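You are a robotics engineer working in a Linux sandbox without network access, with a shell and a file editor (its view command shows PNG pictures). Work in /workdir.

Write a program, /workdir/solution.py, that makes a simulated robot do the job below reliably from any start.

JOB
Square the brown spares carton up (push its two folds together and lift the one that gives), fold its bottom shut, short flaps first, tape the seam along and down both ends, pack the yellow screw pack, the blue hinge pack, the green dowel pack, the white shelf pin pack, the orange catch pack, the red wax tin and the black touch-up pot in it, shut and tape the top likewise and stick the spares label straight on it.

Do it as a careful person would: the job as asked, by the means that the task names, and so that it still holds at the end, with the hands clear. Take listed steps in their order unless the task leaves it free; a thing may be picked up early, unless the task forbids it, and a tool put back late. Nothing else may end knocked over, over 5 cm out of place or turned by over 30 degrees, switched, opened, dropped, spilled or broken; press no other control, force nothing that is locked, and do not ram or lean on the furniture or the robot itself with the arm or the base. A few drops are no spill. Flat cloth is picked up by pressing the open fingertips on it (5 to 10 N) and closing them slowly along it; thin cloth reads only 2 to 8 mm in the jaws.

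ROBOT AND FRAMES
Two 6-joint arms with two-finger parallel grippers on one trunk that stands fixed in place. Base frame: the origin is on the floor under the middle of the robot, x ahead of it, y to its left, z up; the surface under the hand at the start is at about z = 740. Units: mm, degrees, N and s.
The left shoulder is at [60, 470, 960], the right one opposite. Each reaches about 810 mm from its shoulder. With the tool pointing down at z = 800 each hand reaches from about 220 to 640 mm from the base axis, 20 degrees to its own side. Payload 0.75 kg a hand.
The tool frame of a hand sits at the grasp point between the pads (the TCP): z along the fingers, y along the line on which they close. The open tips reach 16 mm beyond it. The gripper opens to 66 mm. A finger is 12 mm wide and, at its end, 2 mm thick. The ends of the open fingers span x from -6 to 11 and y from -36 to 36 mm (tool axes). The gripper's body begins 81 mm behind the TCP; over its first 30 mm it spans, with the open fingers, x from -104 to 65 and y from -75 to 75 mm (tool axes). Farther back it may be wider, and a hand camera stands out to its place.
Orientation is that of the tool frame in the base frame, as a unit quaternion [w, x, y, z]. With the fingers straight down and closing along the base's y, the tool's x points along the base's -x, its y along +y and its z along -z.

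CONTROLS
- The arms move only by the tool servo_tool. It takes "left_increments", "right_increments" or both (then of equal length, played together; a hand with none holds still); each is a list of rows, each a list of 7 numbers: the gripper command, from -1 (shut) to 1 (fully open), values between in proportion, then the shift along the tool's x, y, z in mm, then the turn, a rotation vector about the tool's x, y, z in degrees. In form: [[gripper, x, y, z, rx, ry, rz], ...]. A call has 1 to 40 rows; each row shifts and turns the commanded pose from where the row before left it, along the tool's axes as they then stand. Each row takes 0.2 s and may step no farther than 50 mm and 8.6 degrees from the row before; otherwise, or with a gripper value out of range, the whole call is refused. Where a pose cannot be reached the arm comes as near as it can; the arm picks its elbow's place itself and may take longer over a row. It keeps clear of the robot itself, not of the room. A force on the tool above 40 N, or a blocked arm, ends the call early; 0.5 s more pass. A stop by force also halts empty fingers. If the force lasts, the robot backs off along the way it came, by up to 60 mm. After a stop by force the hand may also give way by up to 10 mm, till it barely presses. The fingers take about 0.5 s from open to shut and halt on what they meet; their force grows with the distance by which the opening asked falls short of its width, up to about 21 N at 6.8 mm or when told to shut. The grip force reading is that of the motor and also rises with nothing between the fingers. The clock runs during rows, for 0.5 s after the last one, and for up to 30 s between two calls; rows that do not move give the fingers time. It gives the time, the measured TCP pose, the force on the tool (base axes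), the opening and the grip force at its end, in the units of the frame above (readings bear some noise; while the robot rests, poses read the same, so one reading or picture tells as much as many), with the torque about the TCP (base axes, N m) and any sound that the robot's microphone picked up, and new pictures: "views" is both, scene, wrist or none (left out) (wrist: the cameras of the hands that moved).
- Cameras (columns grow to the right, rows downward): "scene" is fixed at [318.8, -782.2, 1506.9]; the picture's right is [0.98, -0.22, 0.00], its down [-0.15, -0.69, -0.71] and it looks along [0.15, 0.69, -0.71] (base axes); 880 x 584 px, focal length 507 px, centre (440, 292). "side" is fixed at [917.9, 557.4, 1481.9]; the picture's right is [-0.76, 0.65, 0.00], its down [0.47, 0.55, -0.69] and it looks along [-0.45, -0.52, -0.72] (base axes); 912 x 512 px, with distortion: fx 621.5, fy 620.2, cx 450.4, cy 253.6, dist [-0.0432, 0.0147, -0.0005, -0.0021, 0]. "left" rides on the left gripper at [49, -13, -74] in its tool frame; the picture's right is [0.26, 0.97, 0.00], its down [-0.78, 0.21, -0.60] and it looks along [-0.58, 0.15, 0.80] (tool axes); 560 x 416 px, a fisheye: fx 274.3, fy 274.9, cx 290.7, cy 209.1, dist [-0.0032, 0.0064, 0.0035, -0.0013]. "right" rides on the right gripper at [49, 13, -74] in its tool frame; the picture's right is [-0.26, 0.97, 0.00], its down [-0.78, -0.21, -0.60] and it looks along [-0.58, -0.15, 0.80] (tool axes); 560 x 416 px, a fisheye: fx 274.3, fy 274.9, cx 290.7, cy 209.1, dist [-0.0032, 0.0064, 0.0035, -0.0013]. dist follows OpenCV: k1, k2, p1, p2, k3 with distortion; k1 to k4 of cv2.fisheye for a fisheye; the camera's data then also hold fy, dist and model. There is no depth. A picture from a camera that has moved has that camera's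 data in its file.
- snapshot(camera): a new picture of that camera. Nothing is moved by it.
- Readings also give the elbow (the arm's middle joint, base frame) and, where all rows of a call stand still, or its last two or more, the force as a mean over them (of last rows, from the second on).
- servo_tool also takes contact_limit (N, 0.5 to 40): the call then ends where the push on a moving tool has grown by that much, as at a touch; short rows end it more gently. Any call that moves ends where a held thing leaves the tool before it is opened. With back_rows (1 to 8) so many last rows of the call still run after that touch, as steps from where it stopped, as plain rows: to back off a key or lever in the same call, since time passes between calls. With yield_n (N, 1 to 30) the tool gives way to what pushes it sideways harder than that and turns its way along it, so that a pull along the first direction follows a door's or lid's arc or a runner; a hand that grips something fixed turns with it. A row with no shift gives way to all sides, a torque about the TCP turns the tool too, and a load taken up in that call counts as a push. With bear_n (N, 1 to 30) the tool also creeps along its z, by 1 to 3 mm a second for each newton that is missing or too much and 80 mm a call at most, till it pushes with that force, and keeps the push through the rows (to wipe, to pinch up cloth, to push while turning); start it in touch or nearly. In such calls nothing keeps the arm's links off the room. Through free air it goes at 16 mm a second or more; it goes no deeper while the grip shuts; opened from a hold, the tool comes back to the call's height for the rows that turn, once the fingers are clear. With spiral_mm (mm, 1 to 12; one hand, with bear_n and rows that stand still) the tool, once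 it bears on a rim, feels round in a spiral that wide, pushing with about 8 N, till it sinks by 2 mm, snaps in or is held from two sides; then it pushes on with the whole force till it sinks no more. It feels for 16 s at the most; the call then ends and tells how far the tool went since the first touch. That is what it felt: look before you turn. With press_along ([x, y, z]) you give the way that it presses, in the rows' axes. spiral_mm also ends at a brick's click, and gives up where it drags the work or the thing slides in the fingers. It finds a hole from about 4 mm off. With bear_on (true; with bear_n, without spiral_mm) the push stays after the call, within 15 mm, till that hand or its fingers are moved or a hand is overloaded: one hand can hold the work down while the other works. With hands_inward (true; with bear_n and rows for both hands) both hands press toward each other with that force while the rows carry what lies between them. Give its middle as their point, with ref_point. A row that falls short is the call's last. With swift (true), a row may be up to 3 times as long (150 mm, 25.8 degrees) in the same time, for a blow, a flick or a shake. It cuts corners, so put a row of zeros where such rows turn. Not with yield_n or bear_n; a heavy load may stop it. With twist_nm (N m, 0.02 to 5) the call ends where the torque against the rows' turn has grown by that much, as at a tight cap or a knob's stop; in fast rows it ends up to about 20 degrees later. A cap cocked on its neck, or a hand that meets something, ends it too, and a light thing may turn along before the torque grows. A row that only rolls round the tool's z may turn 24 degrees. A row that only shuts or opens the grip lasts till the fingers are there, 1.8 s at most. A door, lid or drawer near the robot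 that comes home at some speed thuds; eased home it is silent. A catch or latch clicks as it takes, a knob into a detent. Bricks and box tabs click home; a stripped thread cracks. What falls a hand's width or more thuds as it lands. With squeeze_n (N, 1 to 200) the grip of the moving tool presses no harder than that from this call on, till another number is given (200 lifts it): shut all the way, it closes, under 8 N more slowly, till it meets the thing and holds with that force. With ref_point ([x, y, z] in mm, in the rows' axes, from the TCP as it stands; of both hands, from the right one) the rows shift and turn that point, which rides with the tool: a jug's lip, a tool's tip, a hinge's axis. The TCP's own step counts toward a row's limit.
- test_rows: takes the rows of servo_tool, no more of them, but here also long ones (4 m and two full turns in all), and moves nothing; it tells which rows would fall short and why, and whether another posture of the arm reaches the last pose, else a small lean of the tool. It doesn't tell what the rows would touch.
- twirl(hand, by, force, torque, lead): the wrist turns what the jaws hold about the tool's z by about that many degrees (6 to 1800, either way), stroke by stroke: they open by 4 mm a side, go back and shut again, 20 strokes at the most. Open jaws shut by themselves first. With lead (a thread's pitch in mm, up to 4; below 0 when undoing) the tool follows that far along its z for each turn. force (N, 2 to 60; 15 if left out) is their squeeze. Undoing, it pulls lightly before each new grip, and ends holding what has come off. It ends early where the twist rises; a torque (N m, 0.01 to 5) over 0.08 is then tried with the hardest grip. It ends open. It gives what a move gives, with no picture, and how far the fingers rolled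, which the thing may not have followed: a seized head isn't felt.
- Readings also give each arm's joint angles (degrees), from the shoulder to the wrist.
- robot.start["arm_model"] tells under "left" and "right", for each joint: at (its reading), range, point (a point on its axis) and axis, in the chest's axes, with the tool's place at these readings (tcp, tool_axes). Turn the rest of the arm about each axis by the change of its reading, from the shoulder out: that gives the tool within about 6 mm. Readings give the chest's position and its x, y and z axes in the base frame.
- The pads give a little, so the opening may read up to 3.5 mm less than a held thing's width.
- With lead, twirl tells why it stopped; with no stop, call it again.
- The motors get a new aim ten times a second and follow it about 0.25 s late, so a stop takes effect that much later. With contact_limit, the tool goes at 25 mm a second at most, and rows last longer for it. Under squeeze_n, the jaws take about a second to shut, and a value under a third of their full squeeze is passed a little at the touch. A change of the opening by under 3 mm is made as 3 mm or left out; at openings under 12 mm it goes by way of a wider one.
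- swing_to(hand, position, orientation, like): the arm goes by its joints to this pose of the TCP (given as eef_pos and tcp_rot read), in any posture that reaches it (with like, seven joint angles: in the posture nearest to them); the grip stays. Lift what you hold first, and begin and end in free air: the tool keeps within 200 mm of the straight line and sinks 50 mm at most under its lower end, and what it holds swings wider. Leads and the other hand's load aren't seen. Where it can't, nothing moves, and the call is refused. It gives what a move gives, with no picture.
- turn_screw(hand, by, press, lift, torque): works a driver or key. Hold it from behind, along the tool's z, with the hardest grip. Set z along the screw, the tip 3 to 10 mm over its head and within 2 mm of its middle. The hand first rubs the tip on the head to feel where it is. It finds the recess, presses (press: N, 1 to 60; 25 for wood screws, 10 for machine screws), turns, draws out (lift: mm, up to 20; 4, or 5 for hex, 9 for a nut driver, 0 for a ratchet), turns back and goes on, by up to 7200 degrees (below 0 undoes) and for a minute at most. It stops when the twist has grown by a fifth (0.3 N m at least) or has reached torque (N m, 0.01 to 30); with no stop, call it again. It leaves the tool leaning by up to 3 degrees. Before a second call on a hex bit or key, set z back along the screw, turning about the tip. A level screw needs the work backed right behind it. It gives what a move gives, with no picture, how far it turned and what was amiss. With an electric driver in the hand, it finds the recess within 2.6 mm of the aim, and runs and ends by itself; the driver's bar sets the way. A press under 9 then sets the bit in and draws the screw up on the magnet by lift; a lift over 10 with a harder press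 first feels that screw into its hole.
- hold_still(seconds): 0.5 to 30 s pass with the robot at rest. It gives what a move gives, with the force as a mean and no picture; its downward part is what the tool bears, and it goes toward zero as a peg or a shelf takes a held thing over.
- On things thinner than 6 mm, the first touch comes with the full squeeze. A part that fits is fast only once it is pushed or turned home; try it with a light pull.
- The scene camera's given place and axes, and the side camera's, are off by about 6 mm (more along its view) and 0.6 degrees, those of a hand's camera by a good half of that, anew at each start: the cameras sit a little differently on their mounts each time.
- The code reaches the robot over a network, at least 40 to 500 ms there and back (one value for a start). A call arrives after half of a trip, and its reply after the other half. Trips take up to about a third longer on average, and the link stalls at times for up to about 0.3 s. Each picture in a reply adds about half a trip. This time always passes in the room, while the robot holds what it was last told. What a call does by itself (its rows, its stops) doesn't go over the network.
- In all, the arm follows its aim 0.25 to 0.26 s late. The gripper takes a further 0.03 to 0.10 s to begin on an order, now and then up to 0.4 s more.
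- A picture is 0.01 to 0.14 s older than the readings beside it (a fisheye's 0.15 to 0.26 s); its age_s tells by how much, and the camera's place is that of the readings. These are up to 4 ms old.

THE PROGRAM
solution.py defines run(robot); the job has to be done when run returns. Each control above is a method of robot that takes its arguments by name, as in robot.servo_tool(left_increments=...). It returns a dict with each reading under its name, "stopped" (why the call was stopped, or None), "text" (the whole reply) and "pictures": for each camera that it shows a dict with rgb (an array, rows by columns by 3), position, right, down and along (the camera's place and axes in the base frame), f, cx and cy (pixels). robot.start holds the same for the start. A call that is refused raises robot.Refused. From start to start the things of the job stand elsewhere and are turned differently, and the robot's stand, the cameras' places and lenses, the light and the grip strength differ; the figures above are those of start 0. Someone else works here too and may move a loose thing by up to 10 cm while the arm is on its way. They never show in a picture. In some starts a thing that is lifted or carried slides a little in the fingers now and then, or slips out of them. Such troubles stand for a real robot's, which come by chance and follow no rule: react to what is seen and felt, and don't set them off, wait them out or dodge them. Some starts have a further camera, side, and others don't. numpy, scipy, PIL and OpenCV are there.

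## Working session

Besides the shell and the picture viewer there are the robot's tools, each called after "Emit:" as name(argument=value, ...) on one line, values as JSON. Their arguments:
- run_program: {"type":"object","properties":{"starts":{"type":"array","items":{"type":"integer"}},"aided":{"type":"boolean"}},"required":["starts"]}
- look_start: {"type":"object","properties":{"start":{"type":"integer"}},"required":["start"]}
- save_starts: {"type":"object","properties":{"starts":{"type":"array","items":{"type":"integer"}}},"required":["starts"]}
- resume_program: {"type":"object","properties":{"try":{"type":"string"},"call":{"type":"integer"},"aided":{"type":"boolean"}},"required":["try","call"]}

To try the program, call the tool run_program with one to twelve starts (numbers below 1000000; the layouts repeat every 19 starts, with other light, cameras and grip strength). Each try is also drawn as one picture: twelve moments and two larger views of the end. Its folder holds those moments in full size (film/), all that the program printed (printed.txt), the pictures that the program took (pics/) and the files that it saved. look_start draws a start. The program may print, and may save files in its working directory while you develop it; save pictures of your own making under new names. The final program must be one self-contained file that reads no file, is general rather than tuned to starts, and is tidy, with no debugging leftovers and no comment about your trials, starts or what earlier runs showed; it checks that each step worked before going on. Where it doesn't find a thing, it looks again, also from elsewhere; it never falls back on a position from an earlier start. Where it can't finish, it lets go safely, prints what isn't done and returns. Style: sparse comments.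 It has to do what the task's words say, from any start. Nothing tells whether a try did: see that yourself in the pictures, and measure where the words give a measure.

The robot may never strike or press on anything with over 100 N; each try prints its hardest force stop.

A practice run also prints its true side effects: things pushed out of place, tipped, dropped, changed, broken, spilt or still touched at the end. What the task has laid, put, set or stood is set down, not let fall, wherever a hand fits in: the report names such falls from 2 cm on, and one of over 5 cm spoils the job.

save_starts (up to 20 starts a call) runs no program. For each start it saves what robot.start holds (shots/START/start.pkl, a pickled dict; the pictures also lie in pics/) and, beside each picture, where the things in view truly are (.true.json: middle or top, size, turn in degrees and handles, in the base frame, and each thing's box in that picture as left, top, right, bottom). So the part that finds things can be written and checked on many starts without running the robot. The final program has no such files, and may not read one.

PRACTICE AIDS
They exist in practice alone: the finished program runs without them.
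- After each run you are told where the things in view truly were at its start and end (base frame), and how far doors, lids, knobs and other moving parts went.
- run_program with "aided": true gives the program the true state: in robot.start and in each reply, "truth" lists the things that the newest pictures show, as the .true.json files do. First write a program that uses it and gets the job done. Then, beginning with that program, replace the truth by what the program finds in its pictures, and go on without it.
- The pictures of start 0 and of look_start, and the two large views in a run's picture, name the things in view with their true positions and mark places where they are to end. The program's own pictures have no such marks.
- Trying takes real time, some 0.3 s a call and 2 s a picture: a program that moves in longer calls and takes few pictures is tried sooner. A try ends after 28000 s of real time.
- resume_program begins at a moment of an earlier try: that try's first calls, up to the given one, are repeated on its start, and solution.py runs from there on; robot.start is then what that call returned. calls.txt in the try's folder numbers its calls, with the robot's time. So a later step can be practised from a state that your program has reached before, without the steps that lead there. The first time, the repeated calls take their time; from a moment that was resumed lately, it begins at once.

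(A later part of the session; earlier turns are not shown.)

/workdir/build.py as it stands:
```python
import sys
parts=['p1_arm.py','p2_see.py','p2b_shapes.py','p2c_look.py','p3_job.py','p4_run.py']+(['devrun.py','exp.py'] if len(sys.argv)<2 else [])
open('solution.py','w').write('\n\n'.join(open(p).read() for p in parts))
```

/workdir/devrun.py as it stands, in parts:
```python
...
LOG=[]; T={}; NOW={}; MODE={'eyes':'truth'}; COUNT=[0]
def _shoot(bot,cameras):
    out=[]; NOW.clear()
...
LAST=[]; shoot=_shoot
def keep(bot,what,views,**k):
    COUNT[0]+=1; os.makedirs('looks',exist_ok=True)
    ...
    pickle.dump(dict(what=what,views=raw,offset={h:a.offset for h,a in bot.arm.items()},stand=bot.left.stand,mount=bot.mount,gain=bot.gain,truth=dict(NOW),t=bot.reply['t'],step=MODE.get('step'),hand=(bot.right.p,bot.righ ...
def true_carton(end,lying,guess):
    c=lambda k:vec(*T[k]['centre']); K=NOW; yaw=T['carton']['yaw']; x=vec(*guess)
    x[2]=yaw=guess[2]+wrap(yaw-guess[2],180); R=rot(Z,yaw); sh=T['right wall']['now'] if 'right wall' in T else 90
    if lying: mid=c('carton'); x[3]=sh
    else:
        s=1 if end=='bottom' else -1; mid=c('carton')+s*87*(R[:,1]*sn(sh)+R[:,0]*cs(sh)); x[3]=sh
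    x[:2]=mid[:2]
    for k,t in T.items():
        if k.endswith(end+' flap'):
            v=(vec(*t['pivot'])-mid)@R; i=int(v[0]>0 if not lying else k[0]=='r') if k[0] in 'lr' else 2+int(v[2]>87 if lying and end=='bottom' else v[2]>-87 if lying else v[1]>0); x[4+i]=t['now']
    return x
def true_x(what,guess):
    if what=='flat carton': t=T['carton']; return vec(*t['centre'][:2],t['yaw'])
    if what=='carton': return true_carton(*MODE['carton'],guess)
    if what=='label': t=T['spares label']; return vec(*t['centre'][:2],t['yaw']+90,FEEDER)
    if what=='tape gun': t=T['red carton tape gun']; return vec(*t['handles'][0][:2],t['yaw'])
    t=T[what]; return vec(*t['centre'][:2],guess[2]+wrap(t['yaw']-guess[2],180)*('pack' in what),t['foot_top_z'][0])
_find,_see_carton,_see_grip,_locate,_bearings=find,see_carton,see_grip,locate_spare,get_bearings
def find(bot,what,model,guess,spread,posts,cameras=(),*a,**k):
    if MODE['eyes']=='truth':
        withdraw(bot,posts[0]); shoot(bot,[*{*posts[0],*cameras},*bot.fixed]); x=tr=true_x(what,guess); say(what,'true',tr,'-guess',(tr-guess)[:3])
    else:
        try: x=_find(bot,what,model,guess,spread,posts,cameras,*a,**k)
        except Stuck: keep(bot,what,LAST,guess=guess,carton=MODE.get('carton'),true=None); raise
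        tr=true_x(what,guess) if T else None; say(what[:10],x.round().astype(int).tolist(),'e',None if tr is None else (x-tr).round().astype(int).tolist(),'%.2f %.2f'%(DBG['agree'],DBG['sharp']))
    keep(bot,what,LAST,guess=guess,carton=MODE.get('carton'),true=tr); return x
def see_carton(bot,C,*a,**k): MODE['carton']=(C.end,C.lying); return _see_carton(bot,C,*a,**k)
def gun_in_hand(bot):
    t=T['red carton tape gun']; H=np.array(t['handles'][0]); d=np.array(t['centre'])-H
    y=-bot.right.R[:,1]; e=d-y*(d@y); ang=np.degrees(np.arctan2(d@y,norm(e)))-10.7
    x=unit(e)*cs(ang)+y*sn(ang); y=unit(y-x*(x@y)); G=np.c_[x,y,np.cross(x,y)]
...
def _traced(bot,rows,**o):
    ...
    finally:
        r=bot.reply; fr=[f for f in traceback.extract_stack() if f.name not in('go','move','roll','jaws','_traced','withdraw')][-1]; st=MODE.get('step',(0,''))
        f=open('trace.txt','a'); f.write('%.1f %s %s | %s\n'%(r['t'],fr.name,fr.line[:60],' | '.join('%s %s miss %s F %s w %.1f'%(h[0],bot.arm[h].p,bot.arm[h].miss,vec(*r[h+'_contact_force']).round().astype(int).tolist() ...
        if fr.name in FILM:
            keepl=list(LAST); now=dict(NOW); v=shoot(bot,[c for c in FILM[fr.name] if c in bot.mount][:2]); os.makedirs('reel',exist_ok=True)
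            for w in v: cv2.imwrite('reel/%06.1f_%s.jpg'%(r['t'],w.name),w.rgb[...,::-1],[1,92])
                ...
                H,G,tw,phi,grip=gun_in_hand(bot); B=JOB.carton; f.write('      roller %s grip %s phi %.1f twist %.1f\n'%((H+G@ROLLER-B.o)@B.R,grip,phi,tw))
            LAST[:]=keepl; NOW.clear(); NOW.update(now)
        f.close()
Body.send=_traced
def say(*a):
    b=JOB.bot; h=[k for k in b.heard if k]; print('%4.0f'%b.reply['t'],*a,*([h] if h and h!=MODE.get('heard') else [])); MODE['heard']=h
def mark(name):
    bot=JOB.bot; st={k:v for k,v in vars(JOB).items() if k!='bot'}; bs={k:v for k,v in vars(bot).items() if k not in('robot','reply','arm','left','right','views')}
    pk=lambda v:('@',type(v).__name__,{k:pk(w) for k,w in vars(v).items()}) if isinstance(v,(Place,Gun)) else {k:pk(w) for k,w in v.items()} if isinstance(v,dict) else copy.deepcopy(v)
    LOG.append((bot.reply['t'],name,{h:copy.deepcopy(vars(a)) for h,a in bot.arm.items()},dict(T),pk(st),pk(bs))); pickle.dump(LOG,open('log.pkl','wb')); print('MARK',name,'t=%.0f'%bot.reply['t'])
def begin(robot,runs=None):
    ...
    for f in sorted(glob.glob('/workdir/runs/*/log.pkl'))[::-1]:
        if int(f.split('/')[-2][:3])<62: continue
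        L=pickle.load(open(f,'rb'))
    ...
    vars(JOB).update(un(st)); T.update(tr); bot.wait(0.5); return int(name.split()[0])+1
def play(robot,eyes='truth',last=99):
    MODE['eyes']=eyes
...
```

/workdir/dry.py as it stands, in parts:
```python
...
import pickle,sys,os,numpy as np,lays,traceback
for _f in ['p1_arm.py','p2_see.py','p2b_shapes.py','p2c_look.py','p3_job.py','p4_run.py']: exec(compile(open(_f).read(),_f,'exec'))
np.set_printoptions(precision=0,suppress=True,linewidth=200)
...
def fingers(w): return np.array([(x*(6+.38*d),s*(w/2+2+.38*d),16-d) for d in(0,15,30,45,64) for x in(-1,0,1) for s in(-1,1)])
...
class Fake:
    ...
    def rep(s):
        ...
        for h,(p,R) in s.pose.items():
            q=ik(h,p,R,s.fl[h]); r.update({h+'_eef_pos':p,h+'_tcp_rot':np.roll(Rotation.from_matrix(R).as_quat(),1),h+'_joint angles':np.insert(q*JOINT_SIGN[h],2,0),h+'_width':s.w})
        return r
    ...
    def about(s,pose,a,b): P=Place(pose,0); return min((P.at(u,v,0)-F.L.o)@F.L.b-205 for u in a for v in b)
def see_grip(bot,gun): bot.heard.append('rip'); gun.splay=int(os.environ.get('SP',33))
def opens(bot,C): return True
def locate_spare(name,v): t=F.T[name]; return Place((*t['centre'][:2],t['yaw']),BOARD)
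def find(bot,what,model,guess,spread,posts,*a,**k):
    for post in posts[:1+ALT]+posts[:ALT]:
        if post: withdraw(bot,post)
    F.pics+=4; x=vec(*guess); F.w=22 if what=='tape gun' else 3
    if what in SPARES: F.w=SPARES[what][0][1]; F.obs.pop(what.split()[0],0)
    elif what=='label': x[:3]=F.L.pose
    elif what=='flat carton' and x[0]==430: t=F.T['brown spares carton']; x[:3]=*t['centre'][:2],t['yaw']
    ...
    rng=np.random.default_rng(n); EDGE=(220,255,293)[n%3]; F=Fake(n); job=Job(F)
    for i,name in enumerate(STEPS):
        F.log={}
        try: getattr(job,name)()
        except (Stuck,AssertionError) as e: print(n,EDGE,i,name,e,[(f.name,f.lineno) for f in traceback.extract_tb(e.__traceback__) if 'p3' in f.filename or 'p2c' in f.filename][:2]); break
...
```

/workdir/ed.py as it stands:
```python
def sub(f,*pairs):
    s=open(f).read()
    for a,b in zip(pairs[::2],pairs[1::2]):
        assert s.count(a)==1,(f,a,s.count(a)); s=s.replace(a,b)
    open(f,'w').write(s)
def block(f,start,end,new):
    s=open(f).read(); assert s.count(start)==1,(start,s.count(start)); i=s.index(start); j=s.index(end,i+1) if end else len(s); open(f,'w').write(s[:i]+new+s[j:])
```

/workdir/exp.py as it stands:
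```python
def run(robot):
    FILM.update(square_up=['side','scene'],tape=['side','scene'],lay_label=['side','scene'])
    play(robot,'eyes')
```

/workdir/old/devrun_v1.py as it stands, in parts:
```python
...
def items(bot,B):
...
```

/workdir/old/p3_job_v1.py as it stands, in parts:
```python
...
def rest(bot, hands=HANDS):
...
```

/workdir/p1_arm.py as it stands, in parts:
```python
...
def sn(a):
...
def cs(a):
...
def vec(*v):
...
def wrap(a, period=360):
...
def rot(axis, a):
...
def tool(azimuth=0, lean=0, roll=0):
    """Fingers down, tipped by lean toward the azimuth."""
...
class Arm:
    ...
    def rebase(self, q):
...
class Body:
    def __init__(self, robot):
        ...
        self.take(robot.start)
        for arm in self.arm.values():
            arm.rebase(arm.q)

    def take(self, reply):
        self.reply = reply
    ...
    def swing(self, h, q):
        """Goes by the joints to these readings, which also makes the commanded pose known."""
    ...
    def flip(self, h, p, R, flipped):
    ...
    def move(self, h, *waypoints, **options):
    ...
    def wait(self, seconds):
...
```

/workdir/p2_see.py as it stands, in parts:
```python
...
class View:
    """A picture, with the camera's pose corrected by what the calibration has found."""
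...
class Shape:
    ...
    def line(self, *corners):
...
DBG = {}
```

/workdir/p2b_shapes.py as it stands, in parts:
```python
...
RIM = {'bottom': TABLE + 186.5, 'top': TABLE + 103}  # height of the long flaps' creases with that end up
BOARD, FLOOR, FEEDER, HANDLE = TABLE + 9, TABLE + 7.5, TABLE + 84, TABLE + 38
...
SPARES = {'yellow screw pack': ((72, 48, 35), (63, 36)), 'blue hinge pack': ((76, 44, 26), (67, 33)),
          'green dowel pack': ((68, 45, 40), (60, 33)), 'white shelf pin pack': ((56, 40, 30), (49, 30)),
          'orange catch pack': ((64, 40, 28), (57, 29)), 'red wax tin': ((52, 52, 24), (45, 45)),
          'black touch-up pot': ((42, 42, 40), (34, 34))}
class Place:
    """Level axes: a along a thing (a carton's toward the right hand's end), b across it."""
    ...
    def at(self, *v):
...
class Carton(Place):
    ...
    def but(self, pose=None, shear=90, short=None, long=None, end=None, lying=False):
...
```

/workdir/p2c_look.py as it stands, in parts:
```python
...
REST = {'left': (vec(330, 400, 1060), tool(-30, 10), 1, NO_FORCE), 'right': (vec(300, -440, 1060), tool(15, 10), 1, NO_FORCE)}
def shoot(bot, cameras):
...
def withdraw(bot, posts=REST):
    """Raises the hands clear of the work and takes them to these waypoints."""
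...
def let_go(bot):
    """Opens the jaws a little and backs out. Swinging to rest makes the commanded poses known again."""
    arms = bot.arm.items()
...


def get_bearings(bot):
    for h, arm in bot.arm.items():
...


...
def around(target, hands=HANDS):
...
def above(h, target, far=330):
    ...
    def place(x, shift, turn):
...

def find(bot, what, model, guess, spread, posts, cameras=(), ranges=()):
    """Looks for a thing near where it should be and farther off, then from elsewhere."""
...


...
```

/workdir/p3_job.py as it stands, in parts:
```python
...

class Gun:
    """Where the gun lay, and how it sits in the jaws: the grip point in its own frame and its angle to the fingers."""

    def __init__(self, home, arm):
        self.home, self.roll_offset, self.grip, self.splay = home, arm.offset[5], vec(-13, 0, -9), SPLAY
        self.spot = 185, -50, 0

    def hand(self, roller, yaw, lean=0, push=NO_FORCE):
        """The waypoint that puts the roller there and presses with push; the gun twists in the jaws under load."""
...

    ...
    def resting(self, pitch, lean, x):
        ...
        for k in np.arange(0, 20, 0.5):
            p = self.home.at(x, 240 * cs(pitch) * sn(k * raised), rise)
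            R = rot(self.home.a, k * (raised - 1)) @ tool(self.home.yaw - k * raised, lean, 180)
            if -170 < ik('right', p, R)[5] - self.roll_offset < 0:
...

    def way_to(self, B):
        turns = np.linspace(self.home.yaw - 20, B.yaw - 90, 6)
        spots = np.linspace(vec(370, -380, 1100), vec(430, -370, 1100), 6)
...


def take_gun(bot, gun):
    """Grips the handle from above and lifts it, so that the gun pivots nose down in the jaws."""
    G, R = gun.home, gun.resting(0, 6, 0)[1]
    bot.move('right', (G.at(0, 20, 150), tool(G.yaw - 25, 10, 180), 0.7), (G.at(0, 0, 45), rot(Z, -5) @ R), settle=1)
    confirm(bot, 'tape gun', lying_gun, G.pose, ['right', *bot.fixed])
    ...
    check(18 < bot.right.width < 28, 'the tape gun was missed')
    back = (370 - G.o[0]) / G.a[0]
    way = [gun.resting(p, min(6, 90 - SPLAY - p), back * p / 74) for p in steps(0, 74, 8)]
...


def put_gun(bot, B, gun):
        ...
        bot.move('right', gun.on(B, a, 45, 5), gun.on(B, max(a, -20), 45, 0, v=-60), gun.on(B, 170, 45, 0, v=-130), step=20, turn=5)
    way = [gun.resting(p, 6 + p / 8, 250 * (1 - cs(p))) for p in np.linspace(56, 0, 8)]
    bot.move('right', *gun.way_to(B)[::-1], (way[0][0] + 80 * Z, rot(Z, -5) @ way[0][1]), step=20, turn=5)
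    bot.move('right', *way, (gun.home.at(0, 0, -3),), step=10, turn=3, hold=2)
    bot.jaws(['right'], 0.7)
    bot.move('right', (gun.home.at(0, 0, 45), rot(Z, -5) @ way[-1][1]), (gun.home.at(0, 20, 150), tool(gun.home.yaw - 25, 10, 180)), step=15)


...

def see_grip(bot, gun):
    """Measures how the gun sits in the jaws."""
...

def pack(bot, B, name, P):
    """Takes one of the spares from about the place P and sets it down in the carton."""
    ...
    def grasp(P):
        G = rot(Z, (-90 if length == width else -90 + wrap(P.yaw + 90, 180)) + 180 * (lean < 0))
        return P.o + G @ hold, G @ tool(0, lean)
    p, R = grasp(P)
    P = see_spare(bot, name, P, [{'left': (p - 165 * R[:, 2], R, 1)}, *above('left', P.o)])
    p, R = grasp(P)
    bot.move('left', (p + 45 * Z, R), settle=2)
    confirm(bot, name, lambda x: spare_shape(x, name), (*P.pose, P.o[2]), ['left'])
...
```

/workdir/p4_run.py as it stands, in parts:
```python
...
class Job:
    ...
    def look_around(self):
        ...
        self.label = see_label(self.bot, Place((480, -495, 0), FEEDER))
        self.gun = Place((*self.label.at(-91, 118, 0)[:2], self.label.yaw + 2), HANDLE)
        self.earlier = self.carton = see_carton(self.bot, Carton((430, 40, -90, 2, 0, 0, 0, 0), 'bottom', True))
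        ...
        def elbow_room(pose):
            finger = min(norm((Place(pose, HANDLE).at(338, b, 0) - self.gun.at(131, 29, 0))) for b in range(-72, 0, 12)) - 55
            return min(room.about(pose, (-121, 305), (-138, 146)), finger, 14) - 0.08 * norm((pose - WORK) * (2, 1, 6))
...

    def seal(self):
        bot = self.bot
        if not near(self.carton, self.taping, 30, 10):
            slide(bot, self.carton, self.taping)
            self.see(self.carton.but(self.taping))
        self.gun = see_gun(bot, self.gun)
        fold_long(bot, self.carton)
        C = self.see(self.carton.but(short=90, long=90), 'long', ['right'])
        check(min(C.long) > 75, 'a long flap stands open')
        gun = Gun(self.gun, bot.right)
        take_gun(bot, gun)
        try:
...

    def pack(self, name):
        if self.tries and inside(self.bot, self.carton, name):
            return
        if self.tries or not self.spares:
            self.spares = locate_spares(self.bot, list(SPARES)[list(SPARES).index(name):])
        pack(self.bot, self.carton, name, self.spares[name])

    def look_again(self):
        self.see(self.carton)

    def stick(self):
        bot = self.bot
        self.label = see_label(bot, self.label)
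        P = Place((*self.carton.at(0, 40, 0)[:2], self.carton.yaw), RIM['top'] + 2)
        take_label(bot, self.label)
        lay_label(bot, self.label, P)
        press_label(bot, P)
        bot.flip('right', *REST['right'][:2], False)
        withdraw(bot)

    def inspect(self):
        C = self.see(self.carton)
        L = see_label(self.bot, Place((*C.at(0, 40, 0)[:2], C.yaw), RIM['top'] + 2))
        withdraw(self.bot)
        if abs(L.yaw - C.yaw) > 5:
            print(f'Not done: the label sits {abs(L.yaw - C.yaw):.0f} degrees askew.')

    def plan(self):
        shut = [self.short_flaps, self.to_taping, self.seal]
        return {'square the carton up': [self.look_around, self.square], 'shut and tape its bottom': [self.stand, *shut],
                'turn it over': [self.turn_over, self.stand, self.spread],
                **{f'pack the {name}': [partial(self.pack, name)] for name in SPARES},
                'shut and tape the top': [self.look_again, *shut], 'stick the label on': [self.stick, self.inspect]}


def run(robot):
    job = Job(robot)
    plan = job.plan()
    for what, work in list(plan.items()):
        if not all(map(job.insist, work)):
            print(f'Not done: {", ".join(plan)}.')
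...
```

```bash
cd /workdir; export OMP_NUM_THREADS=1; python - <<'E'
from ed import *
sub('p1_arm.py','''                for arm in self.arm.values():
                    if arm.h in rows or 'its limit' in reply['stopped']:
                        arm.rebase(arm.q)
''','''                for h, arm in self.arm.items():
                    if h in rows or 'its limit' in reply['stopped']:
                        self.swing(h, arm.q)
''')
sub('p2c_look.py','"""Opens the jaws a little and backs out. Swinging to rest makes the commanded poses known again."""','"""Opens the jaws a little, backs the hands out of the work and takes them to rest."""')
block('p3_job.py','class Gun','    def hand','''class Gun:
    """Where the gun lies and where it belongs, and how it sits in the jaws: the grip point in its own frame, its angle to the fingers."""

    def __init__(self, place, arm):
        self.place, self.home, self.roll_offset = place, None, arm.offset[5]

''')
sub('p3_job.py','p = self.home.at(x, 240','p = self.place.at(x, 240',
'R = rot(self.home.a, k * (raised - 1)) @ tool(self.home.yaw - k * raised','R = rot(self.place.a, k * (raised - 1)) @ tool(self.place.yaw - k * raised',
'np.linspace(self.home.yaw - 20','np.linspace(self.place.yaw - 20',
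'''    G, R = gun.home, gun.resting(0, 6, 0)[1]
''','''    G = gun.place = see_gun(bot, gun.place)
    R = gun.resting(0, 6, 0)[1]
''',
'''    back = (370''','''    gun.home, gun.grip, gun.splay, gun.spot = gun.home or G, vec(-13, 0, -9), SPLAY, (185, -50, 0)
    back = (370''',
'''    way = [gun.resting(p, 6 + p / 8''','''    G = gun.place = gun.home
    way = [gun.resting(p, 6 + p / 8''',
'(gun.home.at(0, 0, -3),)','(G.at(0, 0, -3),)',
'''(gun.home.at(0, 0, 45), rot(Z, -5) @ way[-1][1]), (gun.home.at(0, 20, 150), tool(gun.home.yaw - 25, 10, 180))''','''(G.at(0, 0, 45), rot(Z, -5) @ way[-1][1]), (G.at(0, 20, 150), tool(G.yaw - 25, 10, 180))''')
block('p3_job.py','def pack(','    bot.move(\'left\', (p + 45','''def grasp(name, P):
    (length, width, height), (_, lean, off) = SPARES[name][0], BERTHS[name]
    G = rot(Z, (-90 if length == width else -90 + wrap(P.yaw + 90, 180)) + 180 * (lean < 0))
    return P.o + G @ vec(off, 0, height - 1), G @ tool(0, lean)


def pack(bot, B, name, P):
    """Takes one of the spares from the place P and sets it down in the carton."""
    (_, width, height), ((a, b, z), lean, off), (p, R) = SPARES[name][0], BERTHS[name], grasp(name, P)
''')
sub('p3_job.py','+ G @ hold, G @ tool(0, lean)\n    over','+ G @ vec(off, 0, height - 1), G @ tool(0, lean)\n    over',
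"    bot.move('left', (p + 45 * Z, R), settle=2)","    bot.move('left', (p + 45 * Z, R, 1), settle=2)")
sub('p4_run.py','''        if not near(self.carton, self.taping, 30, 10):
            slide(bot, self.carton, self.taping)
            self.see(self.carton.but(self.taping))
        self.gun = see_gun(bot, self.gun)
''','',
'''        gun = Gun(self.gun, bot.right)
''','','''    def seal(self):
        bot = self.bot
''','''    def seal(self):
        bot, gun = self.bot, self.gun
''',
'self.gun = Place((*self.label.at(-91, 118, 0)[:2], self.label.yaw + 2), HANDLE)','self.gun = Gun(Place((*self.label.at(-91, 118, 0)[:2], self.label.yaw + 2), HANDLE), self.bot.right)',
'self.gun.at(131','self.gun.place.at(131')
block('p4_run.py','    def pack(','def run','''    def pack(self, name):
        bot = self.bot
        if self.tries or not self.spares:
            self.spares = locate_spares(bot, list(SPARES)[list(SPARES).index(name):])
        P = self.spares[name]
        p, R = grasp(name, P)
        try:
            P = see_spare(bot, name, P, [{'left': (p - 165 * R[:, 2], R, 1)}, *above('left', P.o)])
        except Stuck:
            if self.tries and inside(bot, self.carton, name):
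                return
            raise
        pack(bot, self.carton, name, P)

    def look_again(self):
        self.see(self.carton)

    def label_place(self):
        return Place((*self.carton.at(0, 40, 0)[:2], self.carton.yaw), RIM['top'] + 2)

    def fetch_label(self):
        try:
            self.label = see_label(self.bot, self.label)
        except Stuck:
            see_label(self.bot, self.label_place())
            return
        take_label(self.bot, self.label)
        lay_label(self.bot, self.label, self.label_place())

    def press_label(self):
        bot = self.bot
        press_label(bot, self.label_place())
        bot.flip('right', *REST['right'][:2], False)
        C = self.see(self.carton)
        askew = abs(see_label(bot, self.label_place()).yaw - C.yaw)
        withdraw(bot)
        if askew > 5:
            print(f'Not done: the label is {askew:.0f} degrees askew.')

    def plan(self):
        shut = [self.short_flaps, self.to_taping, self.seal]
        return {'square the carton up': [self.look_around, self.square], 'shut and tape its bottom': [self.stand, *shut],
                'turn it over': [self.turn_over, self.stand, self.spread],
                **{f'pack the {name}': [partial(self.pack, name)] for name in SPARES},
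                'shut and tape the top': [self.look_again, *shut], 'stick the label on': [self.fetch_label, self.press_label]}


''')
# dev harness
block('devrun.py','def _shoot','def keep','''def shoot(bot,cameras):
    out=[]; NOW.clear()
    for name in cameras:
        r=bot.robot.snapshot(camera=name); NOW.update({t['name'].replace('brown spares carton ','').replace('brown spares ',''):t for t in r.get('truth',[])})
        out.append(View(bot,name,r['pictures'][name])); out[-1].raw=r['pictures'][name]
    T.update(NOW); LAST[:]=out; bot.views=out; return out
LAST=[]
''')
block('devrun.py','def true_carton','def gun_in_hand','''def true_carton(end,lying,guess):
    c=lambda k:vec(*T[k]['centre']); yaw=T['carton']['yaw']; x=vec(*guess)
    x[2]=yaw=guess[2]+wrap(yaw-guess[2],180); R=rot(Z,yaw); x[3]=sh=T['right wall']['now'] if 'right wall' in T else 90
    mid=c('carton') if lying else c('carton')+(1 if end=='bottom' else -1)*87*(R[:,1]*sn(sh)+R[:,0]*cs(sh))
    x[:2]=mid[:2]; names=('left','right','front','back') if end=='bottom' else ('left','right','back','front')
    for i,k in enumerate(names): x[4+i]=T.get(f'{k} {end} flap',{}).get('now',x[4+i])
    return x
def true_x(what,guess):
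    if what=='flat carton': t=T['carton']; return np.r_[t['centre'][:2],t['yaw'],guess[3:]]
    if what=='carton': return true_carton(*MODE['carton'],guess)
    if what=='label': t=T['spares label']; return vec(*t['centre'][:2],t['yaw']+90,guess[3])
    if what=='tape gun': t=T['red carton tape gun']; return vec(*t['handles'][0][:2],t['yaw'])
    t=T[what]; return vec(*t['centre'][:2],guess[2]+wrap(t['yaw']-guess[2],180)*('pack' in what),t['foot_top_z'][0])
_find,_see_carton,_see_grip,_locate,_bearings,_confirm,_taped,_inside=find,see_carton,see_grip,locate_spares,get_bearings,confirm,taped,inside
I=lambda x:' '.join('%d'%round(v) for v in x)
def find(bot,what,model,guess,spread,posts,cameras=(),*a,**k):
    try: x=_find(bot,what,model,guess,spread,posts,cameras,*a,**k)
    except Stuck: keep(bot,what,LAST,guess=guess,carton=MODE.get('carton'),true=None); say('NOTFOUND',what,'%.2f %.2f'%(DBG.get('agree',0),DBG.get('sharp',0))); raise
    try: tr=true_x(what,guess) if T else None
    except KeyError: tr=None
    say(what[:10],I(x),'| e',None if tr is None else I(x-tr),'| %.2f %.2f'%(DBG['agree'],DBG['sharp']))
    keep(bot,what,LAST,guess=guess,carton=MODE.get('carton'),true=tr,x=x,spread=spread,ranges=a[0] if a else ()); return x
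def see_carton(bot,C,*a,**k): MODE['carton']=(C.end,C.lying); return _see_carton(bot,C,*a,**k)
def confirm(bot,what,model,x,cameras):
    try: _confirm(bot,what,model,x,cameras)
    finally: say('confirm',what[:10],'%.2f %.2f %.0f'%(DBG['here'],DBG['there'],DBG['off'])); keep(bot,'confirm '+what,LAST,guess=x,carton=MODE.get('carton'))
def taped(bot,C):
    DBG['tape']=[]; v=bot.views; r=_taped(bot,C); say('taped',r,*['n%d:%s'%((c>=0).sum(),I(100*np.percentile(c[c>=0],[0,20])) if (c>=0).any() else '') for c in DBG['tape']]); keep(bot,'taped',v,guess=C.x,carton=(C.end,False)); return r
def inside(bot,B,name): r=_inside(bot,B,name); say('inside',r,DBG['inside']); return r
''')
block('devrun.py','def see_grip','def get_bearings','''def see_grip(bot,gun):
    guess=(gun.grip[0],gun.grip[2],gun.splay,0); _see_grip(bot,gun); tr=None
    if T: H,G,tw,phi,grip=gun_in_hand(bot); tr=vec(grip[0],grip[2],phi,tw)
    say('grip',gun.grip[::2],round(gun.splay,1),tr,bot.right.width); keep(bot,'grip',LAST,guess=guess,true=tr)
def locate_spares(bot,names): r=_locate(bot,names); keep(bot,'spares',LAST); return r
''')
sub('devrun.py',"not in('go','move','roll','jaws','_traced','withdraw')","not in('go','move','roll','jaws','_traced','withdraw','convey','approach','bear')",
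"keepl=list(LAST); now","keepl=list(LAST); bv=getattr(bot,'views',None); now","LAST[:]=keepl;","LAST[:]=keepl; bot.views=bv;")
block('devrun.py','def say','def mark','''def say(*a):
    b=JOB.bot; h=''.join(k[0] if k in('rip','snap') else ' '+k+' ' for k in b.heard if k)
    with open('notes.txt','a') as f: print('%4.0f'%b.reply['t'],*a,*([h] if h and h!=MODE.get('heard') else []),file=f)
    MODE['heard']=h
''')
sub('devrun.py',"print('MARK',name,'t=%.0f'%bot.reply['t'])","say('MARK',name)","if int(f.split('/')[-2][:3])<62","if int(f.split('/')[-2][:3])<65")
block('devrun.py','def play',None,'''_let_go=let_go
def let_go(bot):
    import sys; e=sys.exc_info()[1]; say('TROUBLE',MODE['step'],repr(e),[(f.name,f.line[:60]) for f in traceback.extract_tb(e.__traceback__) if f.name not in('go','move','send','check','_traced','insist')][-3:],'miss',bot.left.miss,bot.right.miss)
    print('  at',MODE['step'],'t=%.0f'%bot.reply['t']); keep(bot,'trouble',shoot(bot,list(bot.mount))); _let_go(bot)
def steps_of(job): return [(getattr(s,'__name__',None) or s.args[0][:6],s) for w in job.plan().values() for s in w]
def play(robot,last=99):
    first=begin(robot)
    for i,(name,step) in list(enumerate(steps_of(JOB)))[first:last+1]:
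        MODE['step']=(i,name)
        if not JOB.insist(step): print('GAVE UP',i,name); return False
        if i==0: say('work',JOB.work,'inset',JOB.inset[0],'taping',JOB.taping)
        JOB.bot.wait(0.5); mark('%d %s'%(i,name)); JOB.bot.heard=[]
    print('finished t=%.0f'%JOB.bot.reply['t']); return True
''')
open('exp.py','w').write('def run(robot):\n    play(robot)\n')
block('dry.py','def see_grip','def find','''def see_grip(bot,gun): gun.splay=int(os.environ.get('SP',33))
def fit(*a): return 0,1
def confirm(*a): F.pics+=3
def taped(bot,C): withdraw(bot, around(C.o - 30 * Z)[1]); return True
def locate_spares(bot,names):
    for post in above('left', vec(440, 320, BOARD), 400): withdraw(bot,post)
    return {n:Place((*F.T[n]['centre'][:2],F.T[n]['yaw']),BOARD) for n in names}
def see_spare(bot,name,P,posts): return Place(find(bot,name,0,(*P.pose,BOARD),0,posts),BOARD)
_tape=tape
def tape(*a): F.pry=1; _tape(*a); F.pry=0
''')
sub('dry.py',"h+'_width':s.w}","h+'_width':s.w+(s.n%2*2 if getattr(s,'pry',0) else 0)}",
"elif what=='label': x[:3]=F.L.pose","elif what=='label' and x[3]==FEEDER: x[:3]=F.L.pose",
"    for i,name in enumerate(STEPS):\n","    for i,step in enumerate(s for w in job.plan().values() for s in w):\n        name=getattr(step,'__name__','pack'); i=9 if name=='pack' else i\n","getattr(job,name)()","step()")
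E
python build.py; python dry.py "range(19)" 5
```

```text
0 t1154 calls334 pics222; 1 t1138 calls333 pics222; 2 t1146 calls335 pics222; 3 t1146 calls332 pics222; 4 t1142 calls325 pics222; 5 t1148 calls334 pics222; 6 t1143 calls332 pics222; 7 t1147 calls333 pics222; 8 t1144 calls333 pics222; 9 t1144 calls332 pics222; 10 t1145 calls333 pics222; 11 t1144 calls336 pics222; 12 t1149 calls333 pics222; 13 t1145 calls332 pics222; 14 t1149 calls332 pics222; 15 t1146 calls332 pics222; 16 t1130 calls325 pics222; 17 t1138 calls332 pics222; 18 t1145 calls333 pics222; 
0 look_around
1 square l:table=8@0 r:roll=11@2
2 stand
3 short_flaps
4 to_taping rq5=13@5
5 seal rq5=12@5 r:handle=-12@0 hands=11@0 rq6=9@3
6 turn_over r:roll=8@2
7 stand
8 spread lq2=15@11
9 pack l:plat=7@4 l:sheet=-3@7 l:green=13@9 l:white=12@14 l:black=14@1 lq2=5@8
16 look_again
17 short_flaps
18 to_taping
19 seal r:handle=-12@0 hands=11@9 rq6=9@3
20 fetch_label rq5=13@11 r:feeder=9@0 hands=7@0 rq3=15@14
21 press_label lq2=15@8
```

```bash
cd /workdir && export OMP_NUM_THREADS=1 && python build.py && wc -l p1_arm.py p2_see.py p2b_shapes.py p2c_look.py p3_job.py p4_run.py devrun.py exp.py solution.py && cat exp.py && cat devrun.py && ls runs | tail -5
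```

```text
   309 p1_arm.py
   307 p2_see.py
   113 p2b_shapes.py
   182 p2c_look.py
   431 p3_job.py
   169 p4_run.py
   111 devrun.py
     2 exp.py
  1638 solution.py
  3262 total
def run(robot):
    play(robot)
"dev only: truth, logs of views, state log for resume"
import pickle,glob,copy,os,time,traceback
np.set_printoptions(precision=1,suppress=True,linewidth=200)
LOG=[]; T={}; NOW={}; MODE={'eyes':'truth'}; COUNT=[0]
def shoot(bot,cameras):
    out=[]; NOW.clear()
    for name in cameras:
        r=bot.robot.snapshot(camera=name); NOW.update({t['name'].replace('brown spares carton ','').replace('brown spares ',''):t for t in r.get('truth',[])})
        out.append(View(bot,name,r['pictures'][name])); out[-1].raw=r['pictures'][name]
    T.update(NOW); LAST[:]=out; bot.views=out; return out
LAST=[]
def keep(bot,what,views,**k):
    COUNT[0]+=1; os.makedirs('looks',exist_ok=True)
    raw=[(v.name,{**v.raw,'rgb':cv2.imencode('.png',v.rgb)[1]},v.arms) for v in views]
    pickle.dump(dict(what=what,views=raw,offset={h:a.offset for h,a in bot.arm.items()},stand=bot.left.stand,mount=bot.mount,gain=bot.gain,truth=dict(NOW),t=bot.reply['t'],step=MODE.get('step'),hand=(bot.right.p,bot.right.R),**k),open('looks/%03d.pkl'%COUNT[0],'wb'))
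def true_carton(end,lying,guess):
    c=lambda k:vec(*T[k]['centre']); yaw=T['carton']['yaw']; x=vec(*guess)
    x[2]=yaw=guess[2]+wrap(yaw-guess[2],180); R=rot(Z,yaw); x[3]=sh=T['right wall']['now'] if 'right wall' in T else 90
    mid=c('carton') if lying else c('carton')+(1 if end=='bottom' else -1)*87*(R[:,1]*sn(sh)+R[:,0]*cs(sh))
    x[:2]=mid[:2]; names=('left','right','front','back') if end=='bottom' else ('left','right','back','front')
    for i,k in enumerate(names): x[4+i]=T.get(f'{k} {end} flap',{}).get('now',x[4+i])
    return x
def true_x(what,guess):
    if what=='flat carton': t=T['carton']; return np.r_[t['centre'][:2],t['yaw'],guess[3:]]
    if what=='carton': return true_carton(*MODE['carton'],guess)
    if what=='label': t=T['spares label']; return vec(*t['centre'][:2],t['yaw']+90,guess[3])
    if what=='tape gun': t=T['red carton tape gun']; return vec(*t['handles'][0][:2],t['yaw'])
    t=T[what]; return vec(*t['centre'][:2],guess[2]+wrap(t['yaw']-guess[2],180)*('pack' in what),t['foot_top_z'][0])
_find,_see_carton,_see_grip,_locate,_bearings,_confirm,_taped,_inside=find,see_carton,see_grip,locate_spares,get_bearings,confirm,taped,inside
I=lambda x:' '.join('%d'%round(v) for v in x)
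def find(bot,what,model,guess,spread,posts,cameras=(),*a,**k):
    try: x=_find(bot,what,model,guess,spread,posts,cameras,*a,**k)
    except Stuck: keep(bot,what,LAST,guess=guess,carton=MODE.get('carton'),true=None); say('NOTFOUND',what,'%.2f %.2f'%(DBG.get('agree',0),DBG.get('sharp',0))); raise
    try: tr=true_x(what,guess) if T else None
    except KeyError: tr=None
    say(what[:10],I(x),'| e',None if tr is None else I(x-tr),'| %.2f %.2f'%(DBG['agree'],DBG['sharp']))
    keep(bot,what,LAST,guess=guess,carton=MODE.get('carton'),true=tr,x=x,spread=spread,ranges=a[0] if a else ()); return x
def see_carton(bot,C,*a,**k): MODE['carton']=(C.end,C.lying); return _see_carton(bot,C,*a,**k)
def confirm(bot,what,model,x,cameras):
    try: _confirm(bot,what,model,x,cameras)
    finally: say('confirm',what[:10],'%.2f %.2f %.0f'%(DBG['here'],DBG['there'],DBG['off'])); keep(bot,'confirm '+what,LAST,guess=x,carton=MODE.get('carton'))
def taped(bot,C):
    DBG['tape']=[]; v=bot.views; r=_taped(bot,C); say('taped',r,*['n%d:%s'%((c>=0).sum(),I(100*np.percentile(c[c>=0],[0,20])) if (c>=0).any() else '') for c in DBG['tape']]); keep(bot,'taped',v,guess=C.x,carton=(C.end,False)); return r
def inside(bot,B,name): r=_inside(bot,B,name); say('inside',r,DBG['inside']); return r
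def gun_in_hand(bot):
    t=T['red carton tape gun']; H=np.array(t['handles'][0]); d=np.array(t['centre'])-H
    y=-bot.right.R[:,1]; e=d-y*(d@y); ang=np.degrees(np.arctan2(d@y,norm(e)))-10.7
    x=unit(e)*cs(ang)+y*sn(ang); y=unit(y-x*(x@y)); G=np.c_[x,y,np.cross(x,y)]
    return H,G,ang,np.degrees(np.arctan2(-bot.right.R[:,2]@G[:,2],bot.right.R[:,2]@unit(e))),(bot.right.p-H)@G
def see_grip(bot,gun):
    guess=(gun.grip[0],gun.grip[2],gun.splay,0); _see_grip(bot,gun); tr=None
    if T: H,G,tw,phi,grip=gun_in_hand(bot); tr=vec(grip[0],grip[2],phi,tw)
    say('grip',gun.grip[::2],round(gun.splay,1),tr,bot.right.width); keep(bot,'grip',LAST,guess=guess,true=tr)
def locate_spares(bot,names): r=_locate(bot,names); keep(bot,'spares',LAST); return r
def get_bearings(bot):
    t=time.process_time(); views=_bearings(bot); keep(bot,'tour',views); say('cal',bot.left.offset,bot.right.offset,bot.left.stand,bot.fixed,'like %.2f'%DBG['likeness'].min(),'cpu %.0f'%(time.process_time()-t)); return views
_send=Body.send; FILM={}
def _traced(bot,rows,**o):
    try: _send(bot,rows,**o)
    finally:
        r=bot.reply; fr=[f for f in traceback.extract_stack() if f.name not in('go','move','roll','jaws','_traced','withdraw','convey','approach','bear')][-1]; st=MODE.get('step',(0,''))
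        f=open('trace.txt','a'); f.write('%.1f %s %s | %s\n'%(r['t'],fr.name,fr.line[:60],' | '.join('%s %s miss %s F %s w %.1f'%(h[0],bot.arm[h].p,bot.arm[h].miss,vec(*r[h+'_contact_force']).round().astype(int).tolist(),bot.arm[h].width) for h in rows)+' '+str(r.get('heard') or '')+' '+str(r['stopped'] or '')))
        if fr.name in FILM:
            keepl=list(LAST); bv=getattr(bot,'views',None); now=dict(NOW); v=shoot(bot,[c for c in FILM[fr.name] if c in bot.mount][:2]); os.makedirs('reel',exist_ok=True)
            for w in v: cv2.imwrite('reel/%06.1f_%s.jpg'%(r['t'],w.name),w.rgb[...,::-1],[1,92])
            pickle.dump(dict(truth=dict(NOW),hands={h:(a.p,a.R) for h,a in bot.arm.items()},cams={w.name:(w.p,w.R,w.f,w.c) for w in v}),open('reel/%06.1f.pkl'%r['t'],'wb'))
            if 'carton' in NOW: f.write('      carton %s yaw %.0f %s\n'%(vec(*T['carton']['centre']),T['carton']['yaw'],[(k[:12],round(t['now'])) for k,t in NOW.items() if 'now' in t and ('right wall' in k or MODE.get('carton',('bottom',))[0]+' flap' in k)]))
            if fr.name in('tape','take_gun','put_gun') and 'red carton tape gun' in NOW:
                H,G,tw,phi,grip=gun_in_hand(bot); B=JOB.carton; f.write('      roller %s grip %s phi %.1f twist %.1f\n'%((H+G@ROLLER-B.o)@B.R,grip,phi,tw))
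            LAST[:]=keepl; bot.views=bv; NOW.clear(); NOW.update(now)
        f.close()
Body.send=_traced
def say(*a):
    b=JOB.bot; h=''.join(k[0] if k in('rip','snap') else ' '+k+' ' for k in b.heard if k)
    with open('notes.txt','a') as f: print('%4.0f'%b.reply['t'],*a,*([h] if h and h!=MODE.get('heard') else []),file=f)
    MODE['heard']=h
def mark(name):
    bot=JOB.bot; st={k:v for k,v in vars(JOB).items() if k!='bot'}; bs={k:v for k,v in vars(bot).items() if k not in('robot','reply','arm','left','right','views')}
    pk=lambda v:('@',type(v).__name__,{k:pk(w) for k,w in vars(v).items()}) if isinstance(v,(Place,Gun)) else {k:pk(w) for k,w in v.items()} if isinstance(v,dict) else copy.deepcopy(v)
    LOG.append((bot.reply['t'],name,{h:copy.deepcopy(vars(a)) for h,a in bot.arm.items()},dict(T),pk(st),pk(bs))); pickle.dump(LOG,open('log.pkl','wb')); say('MARK',name)
def begin(robot,runs=None):
    "resumes at the mark of these earlier runs whose time and pose match robot.start"
    global JOB
    if robot.start['t']<1: JOB=Job(robot); return 0
    def un(v):
        if isinstance(v,tuple) and v and isinstance(v[0],str) and v[0]=='@': o=object.__new__(globals()[v[1]]); vars(o).update(un(v[2])); return o
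        return {k:un(w) for k,w in v.items()} if isinstance(v,dict) else v
    best=(9,)
    for f in sorted(glob.glob('/workdir/runs/*/log.pkl'))[::-1]:
        if int(f.split('/')[-2][:3])<65: continue
        L=pickle.load(open(f,'rb'))
        for i,l in enumerate(L):
            d=abs(l[0]-robot.start['t'])+sum(norm(fk(h,l[2][h]['q'])[0]-robot.start[h+'_eef_pos']) for h in HANDS)
            if d<best[0]-0.01: best=(d,L[:i+1],f)
    LOG.extend(best[1]); _,name,arms,tr,st,bs=LOG[-1]; print('resumed',name,best[2],best[0])
    JOB=object.__new__(Job); JOB.bot=bot=object.__new__(Body); vars(bot).update(un(bs)); bot.robot=robot; bot.arm={h:Arm(h) for h in HANDS}; bot.left,bot.right=bot.arm['left'],bot.arm['right']
    for h,a in bot.arm.items(): vars(a).update(arms[h])
    vars(JOB).update(un(st)); T.update(tr); bot.wait(0.5); return int(name.split()[0])+1
_let_go=let_go
def let_go(bot):
    import sys; e=sys.exc_info()[1]; say('TROUBLE',MODE['step'],repr(e),[(f.name,f.line[:60]) for f in traceback.extract_tb(e.__traceback__) if f.name not in('go','move','send','check','_traced','insist')][-3:],'miss',bot.left.miss,bot.right.miss)
    print('  at',MODE['step'],'t=%.0f'%bot.reply['t']); keep(bot,'trouble',shoot(bot,list(bot.mount))); _let_go(bot)
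def steps_of(job): return [(getattr(s,'__name__',None) or s.args[0][:6],s) for w in job.plan().values() for s in w]
def play(robot,last=99):
    first=begin(robot)
    for i,(name,step) in list(enumerate(steps_of(JOB)))[first:last+1]:
        MODE['step']=(i,name)
        if not JOB.insist(step): print('GAVE UP',i,name); return False
        if i==0: say('work',JOB.work,'inset',JOB.inset[0],'taping',JOB.taping)
        JOB.bot.wait(0.5); mark('%d %s'%(i,name)); JOB.bot.heard=[]
    print('finished t=%.0f'%JOB.bot.reply['t']); return True
064_start14
064_start3
064_start5
064_start7
064_start9
```

```bash
cd /workdir && cat p4_run.py
```

```text
# ---------------------------------------------------------------- the job

WORK, TAPING = vec(482, 45, -90), vec(358, -125, -29)  # about where the hands reach best for squaring and for taping


def near(P, pose, mm, degrees):
    return norm(P.pose[:2] - pose[:2]) < mm and abs(P.yaw - pose[2]) < degrees


class Job:
    """Each step starts from the carton as last seen and ends with a check, so it can be taken again after a mishap."""

    def __init__(self, robot):
        self.bot, self.carton, self.spares, self.tries = Body(robot), None, {}, 0

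    def see(self, expected, unsure='', hands=HANDS):
        self.earlier, self.carton = self.carton, expected
        self.carton = see_carton(self.bot, expected, unsure, hands)
        return self.carton

    def review(self):
        """Finds the carton anew, as expected or else as it was before."""
        for C in (self.carton, self.earlier):
            with suppress(Stuck):
                return self.see(C, 'shear' if C.lying else 'short long')
        raise Stuck('the carton was not found')

    def insist(self, step):
        for self.tries in range(4):
            try:
                if self.tries and self.carton:
                    self.review()
                step()
                return True
            except (Stuck, self.bot.robot.Refused) as why:
                print(f'Trouble: {why}.')
                with suppress(Stuck, self.bot.robot.Refused):
                    let_go(self.bot)
        return False

    def look_around(self):
        views = get_bearings(self.bot)
        self.label = see_label(self.bot, Place((480, -495, 0), FEEDER))
        self.gun = Gun(Place((*self.label.at(-91, 118, 0)[:2], self.label.yaw + 2), HANDLE), self.bot.right)
        self.earlier = self.carton = see_carton(self.bot, Carton((430, 40, -90, 2, 0, 0, 0, 0), 'bottom', True))
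        room = Room(views, self.carton)

        def elbow_room(pose):
            finger = min(norm((Place(pose, HANDLE).at(338, b, 0) - self.gun.place.at(131, 29, 0))) for b in range(-72, 0, 12)) - 55
            return min(room.about(pose, (-121, 305), (-138, 146)), finger, 14) - 0.08 * norm((pose - WORK) * (2, 1, 6))
        self.work = max((WORK + (x, y, yaw) for x in (0, -6) for y in range(-20, 45, 4) for yaw in (0, -2, -4)), key=elbow_room)
        self.inset = X * max(0, room.edge - 255)
        x = max(0, room.edge - 270)
        self.taping = max((TAPING + (x, y, -x / 7) for y in range(-8, 40, 4)), key=lambda pose: min(room.about(pose, (0, 124), (-89, 0)), 16))

    def square(self):
        C = self.carton
        if C.shear < 45:
            C = self.see(C.but(shear=2, short=0, long=0, lying=True)) if self.tries else C
            for _ in range(3):
                if not near(C, self.work, 10, 3):
                    drag_flat(self.bot, C, self.work)
                    C = self.see(C.but(self.work, 2, lying=True))
            C = self.see(square_up(self.bot, C, 2 * self.tries), 'shear')
        check(C.shear >= 45, 'the carton is not square')

    def stand(self):
        C = self.carton
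        if C.lying:
            pose = self.inset + ((360, -25, -90) if C.end == 'top' else (365, 0, -90))
            stand_up(self.bot, C, pose)
            self.see(C.but(pose))

    def short_flaps(self):
        fold_short(self.bot, self.carton)
        check(min(self.see(self.carton.but(short=84), 'short').short) > 60, 'a short flap stands open')

    def to_taping(self):
        C = self.carton
        carry(self.bot, C, self.taping)
        check(near(self.see(C.but(self.taping, long=-17 * (C.end == 'top'))), self.taping, 20, 8), 'the carton is out of place')

    def seal(self):
        bot, gun = self.bot, self.gun
        fold_long(bot, self.carton)
        C = self.see(self.carton.but(short=90, long=90), 'long', ['right'])
        check(min(C.long) > 75, 'a long flap stands open')
        take_gun(bot, gun)
        try:
            tape(bot, C, gun)
        finally:
            bot.wait(1)
            if bot.right.width > 15:
                put_gun(bot, C, gun)
        check(taped(bot, self.see(C.but(short=90, long=90))), 'the tape is not all there')

    def turn_over(self):
        pose = vec(400, 0, -90) + self.inset
        for _ in range(3):
            C = self.carton.but(short=90, long=90, lying=False)
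            if not self.carton.lying and not near(C, pose, 80, 12):
                slide(self.bot, C, pose)
                self.see(C.but(pose))
        if not self.carton.lying:
            pose = vec(WORK[0], 0, -90)
            lay_down(self.bot, self.carton, pose)
            self.see(self.carton.but(pose, 90, 0, 0, 'top', True))

    def spread(self):
        for pair in ('short', 'long'):
            if max(getattr(self.carton, pair)) > -30:
                spread(self.bot, self.carton, pair == 'short')
                check(max(getattr(self.see(self.carton.but(**{pair: -49}), pair), pair)) < -30, f'a {pair} flap is in the way')

    def pack(self, name):
        bot = self.bot
        if self.tries or not self.spares:
            self.spares = locate_spares(bot, list(SPARES)[list(SPARES).index(name):])
        P = self.spares[name]
        p, R = grasp(name, P)
        try:
            P = see_spare(bot, name, P, [{'left': (p - 165 * R[:, 2], R, 1)}, *above('left', P.o)])
        except Stuck:
            if self.tries and inside(bot, self.carton, name):
                return
            raise
        pack(bot, self.carton, name, P)

    def look_again(self):
        self.see(self.carton)

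    def label_place(self):
        return Place((*self.carton.at(0, 40, 0)[:2], self.carton.yaw), RIM['top'] + 2)

    def fetch_label(self):
        try:
            self.label = see_label(self.bot, self.label)
        except Stuck:
            see_label(self.bot, self.label_place())
            return
        take_label(self.bot, self.label)
        lay_label(self.bot, self.label, self.label_place())

    def press_label(self):
        bot = self.bot
        press_label(bot, self.label_place())
        bot.flip('right', *REST['right'][:2], False)
        C = self.see(self.carton)
        askew = abs(see_label(bot, self.label_place()).yaw - C.yaw)
        withdraw(bot)
        if askew > 5:
            print(f'Not done: the label is {askew:.0f} degrees askew.')

    def plan(self):
        shut = [self.short_flaps, self.to_taping, self.seal]
        return {'square the carton up': [self.look_around, self.square], 'shut and tape its bottom': [self.stand, *shut],
                'turn it over': [self.turn_over, self.stand, self.spread],
                **{f'pack the {name}': [partial(self.pack, name)] for name in SPARES},
                'shut and tape the top': [self.look_again, *shut], 'stick the label on': [self.fetch_label, self.press_label]}


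def run(robot):
    job = Job(robot)
    plan = job.plan()
    for what, work in list(plan.items()):
        if not all(map(job.insist, work)):
            print(f'Not done: {", ".join(plan)}.')
            return
        del plan[what]
```

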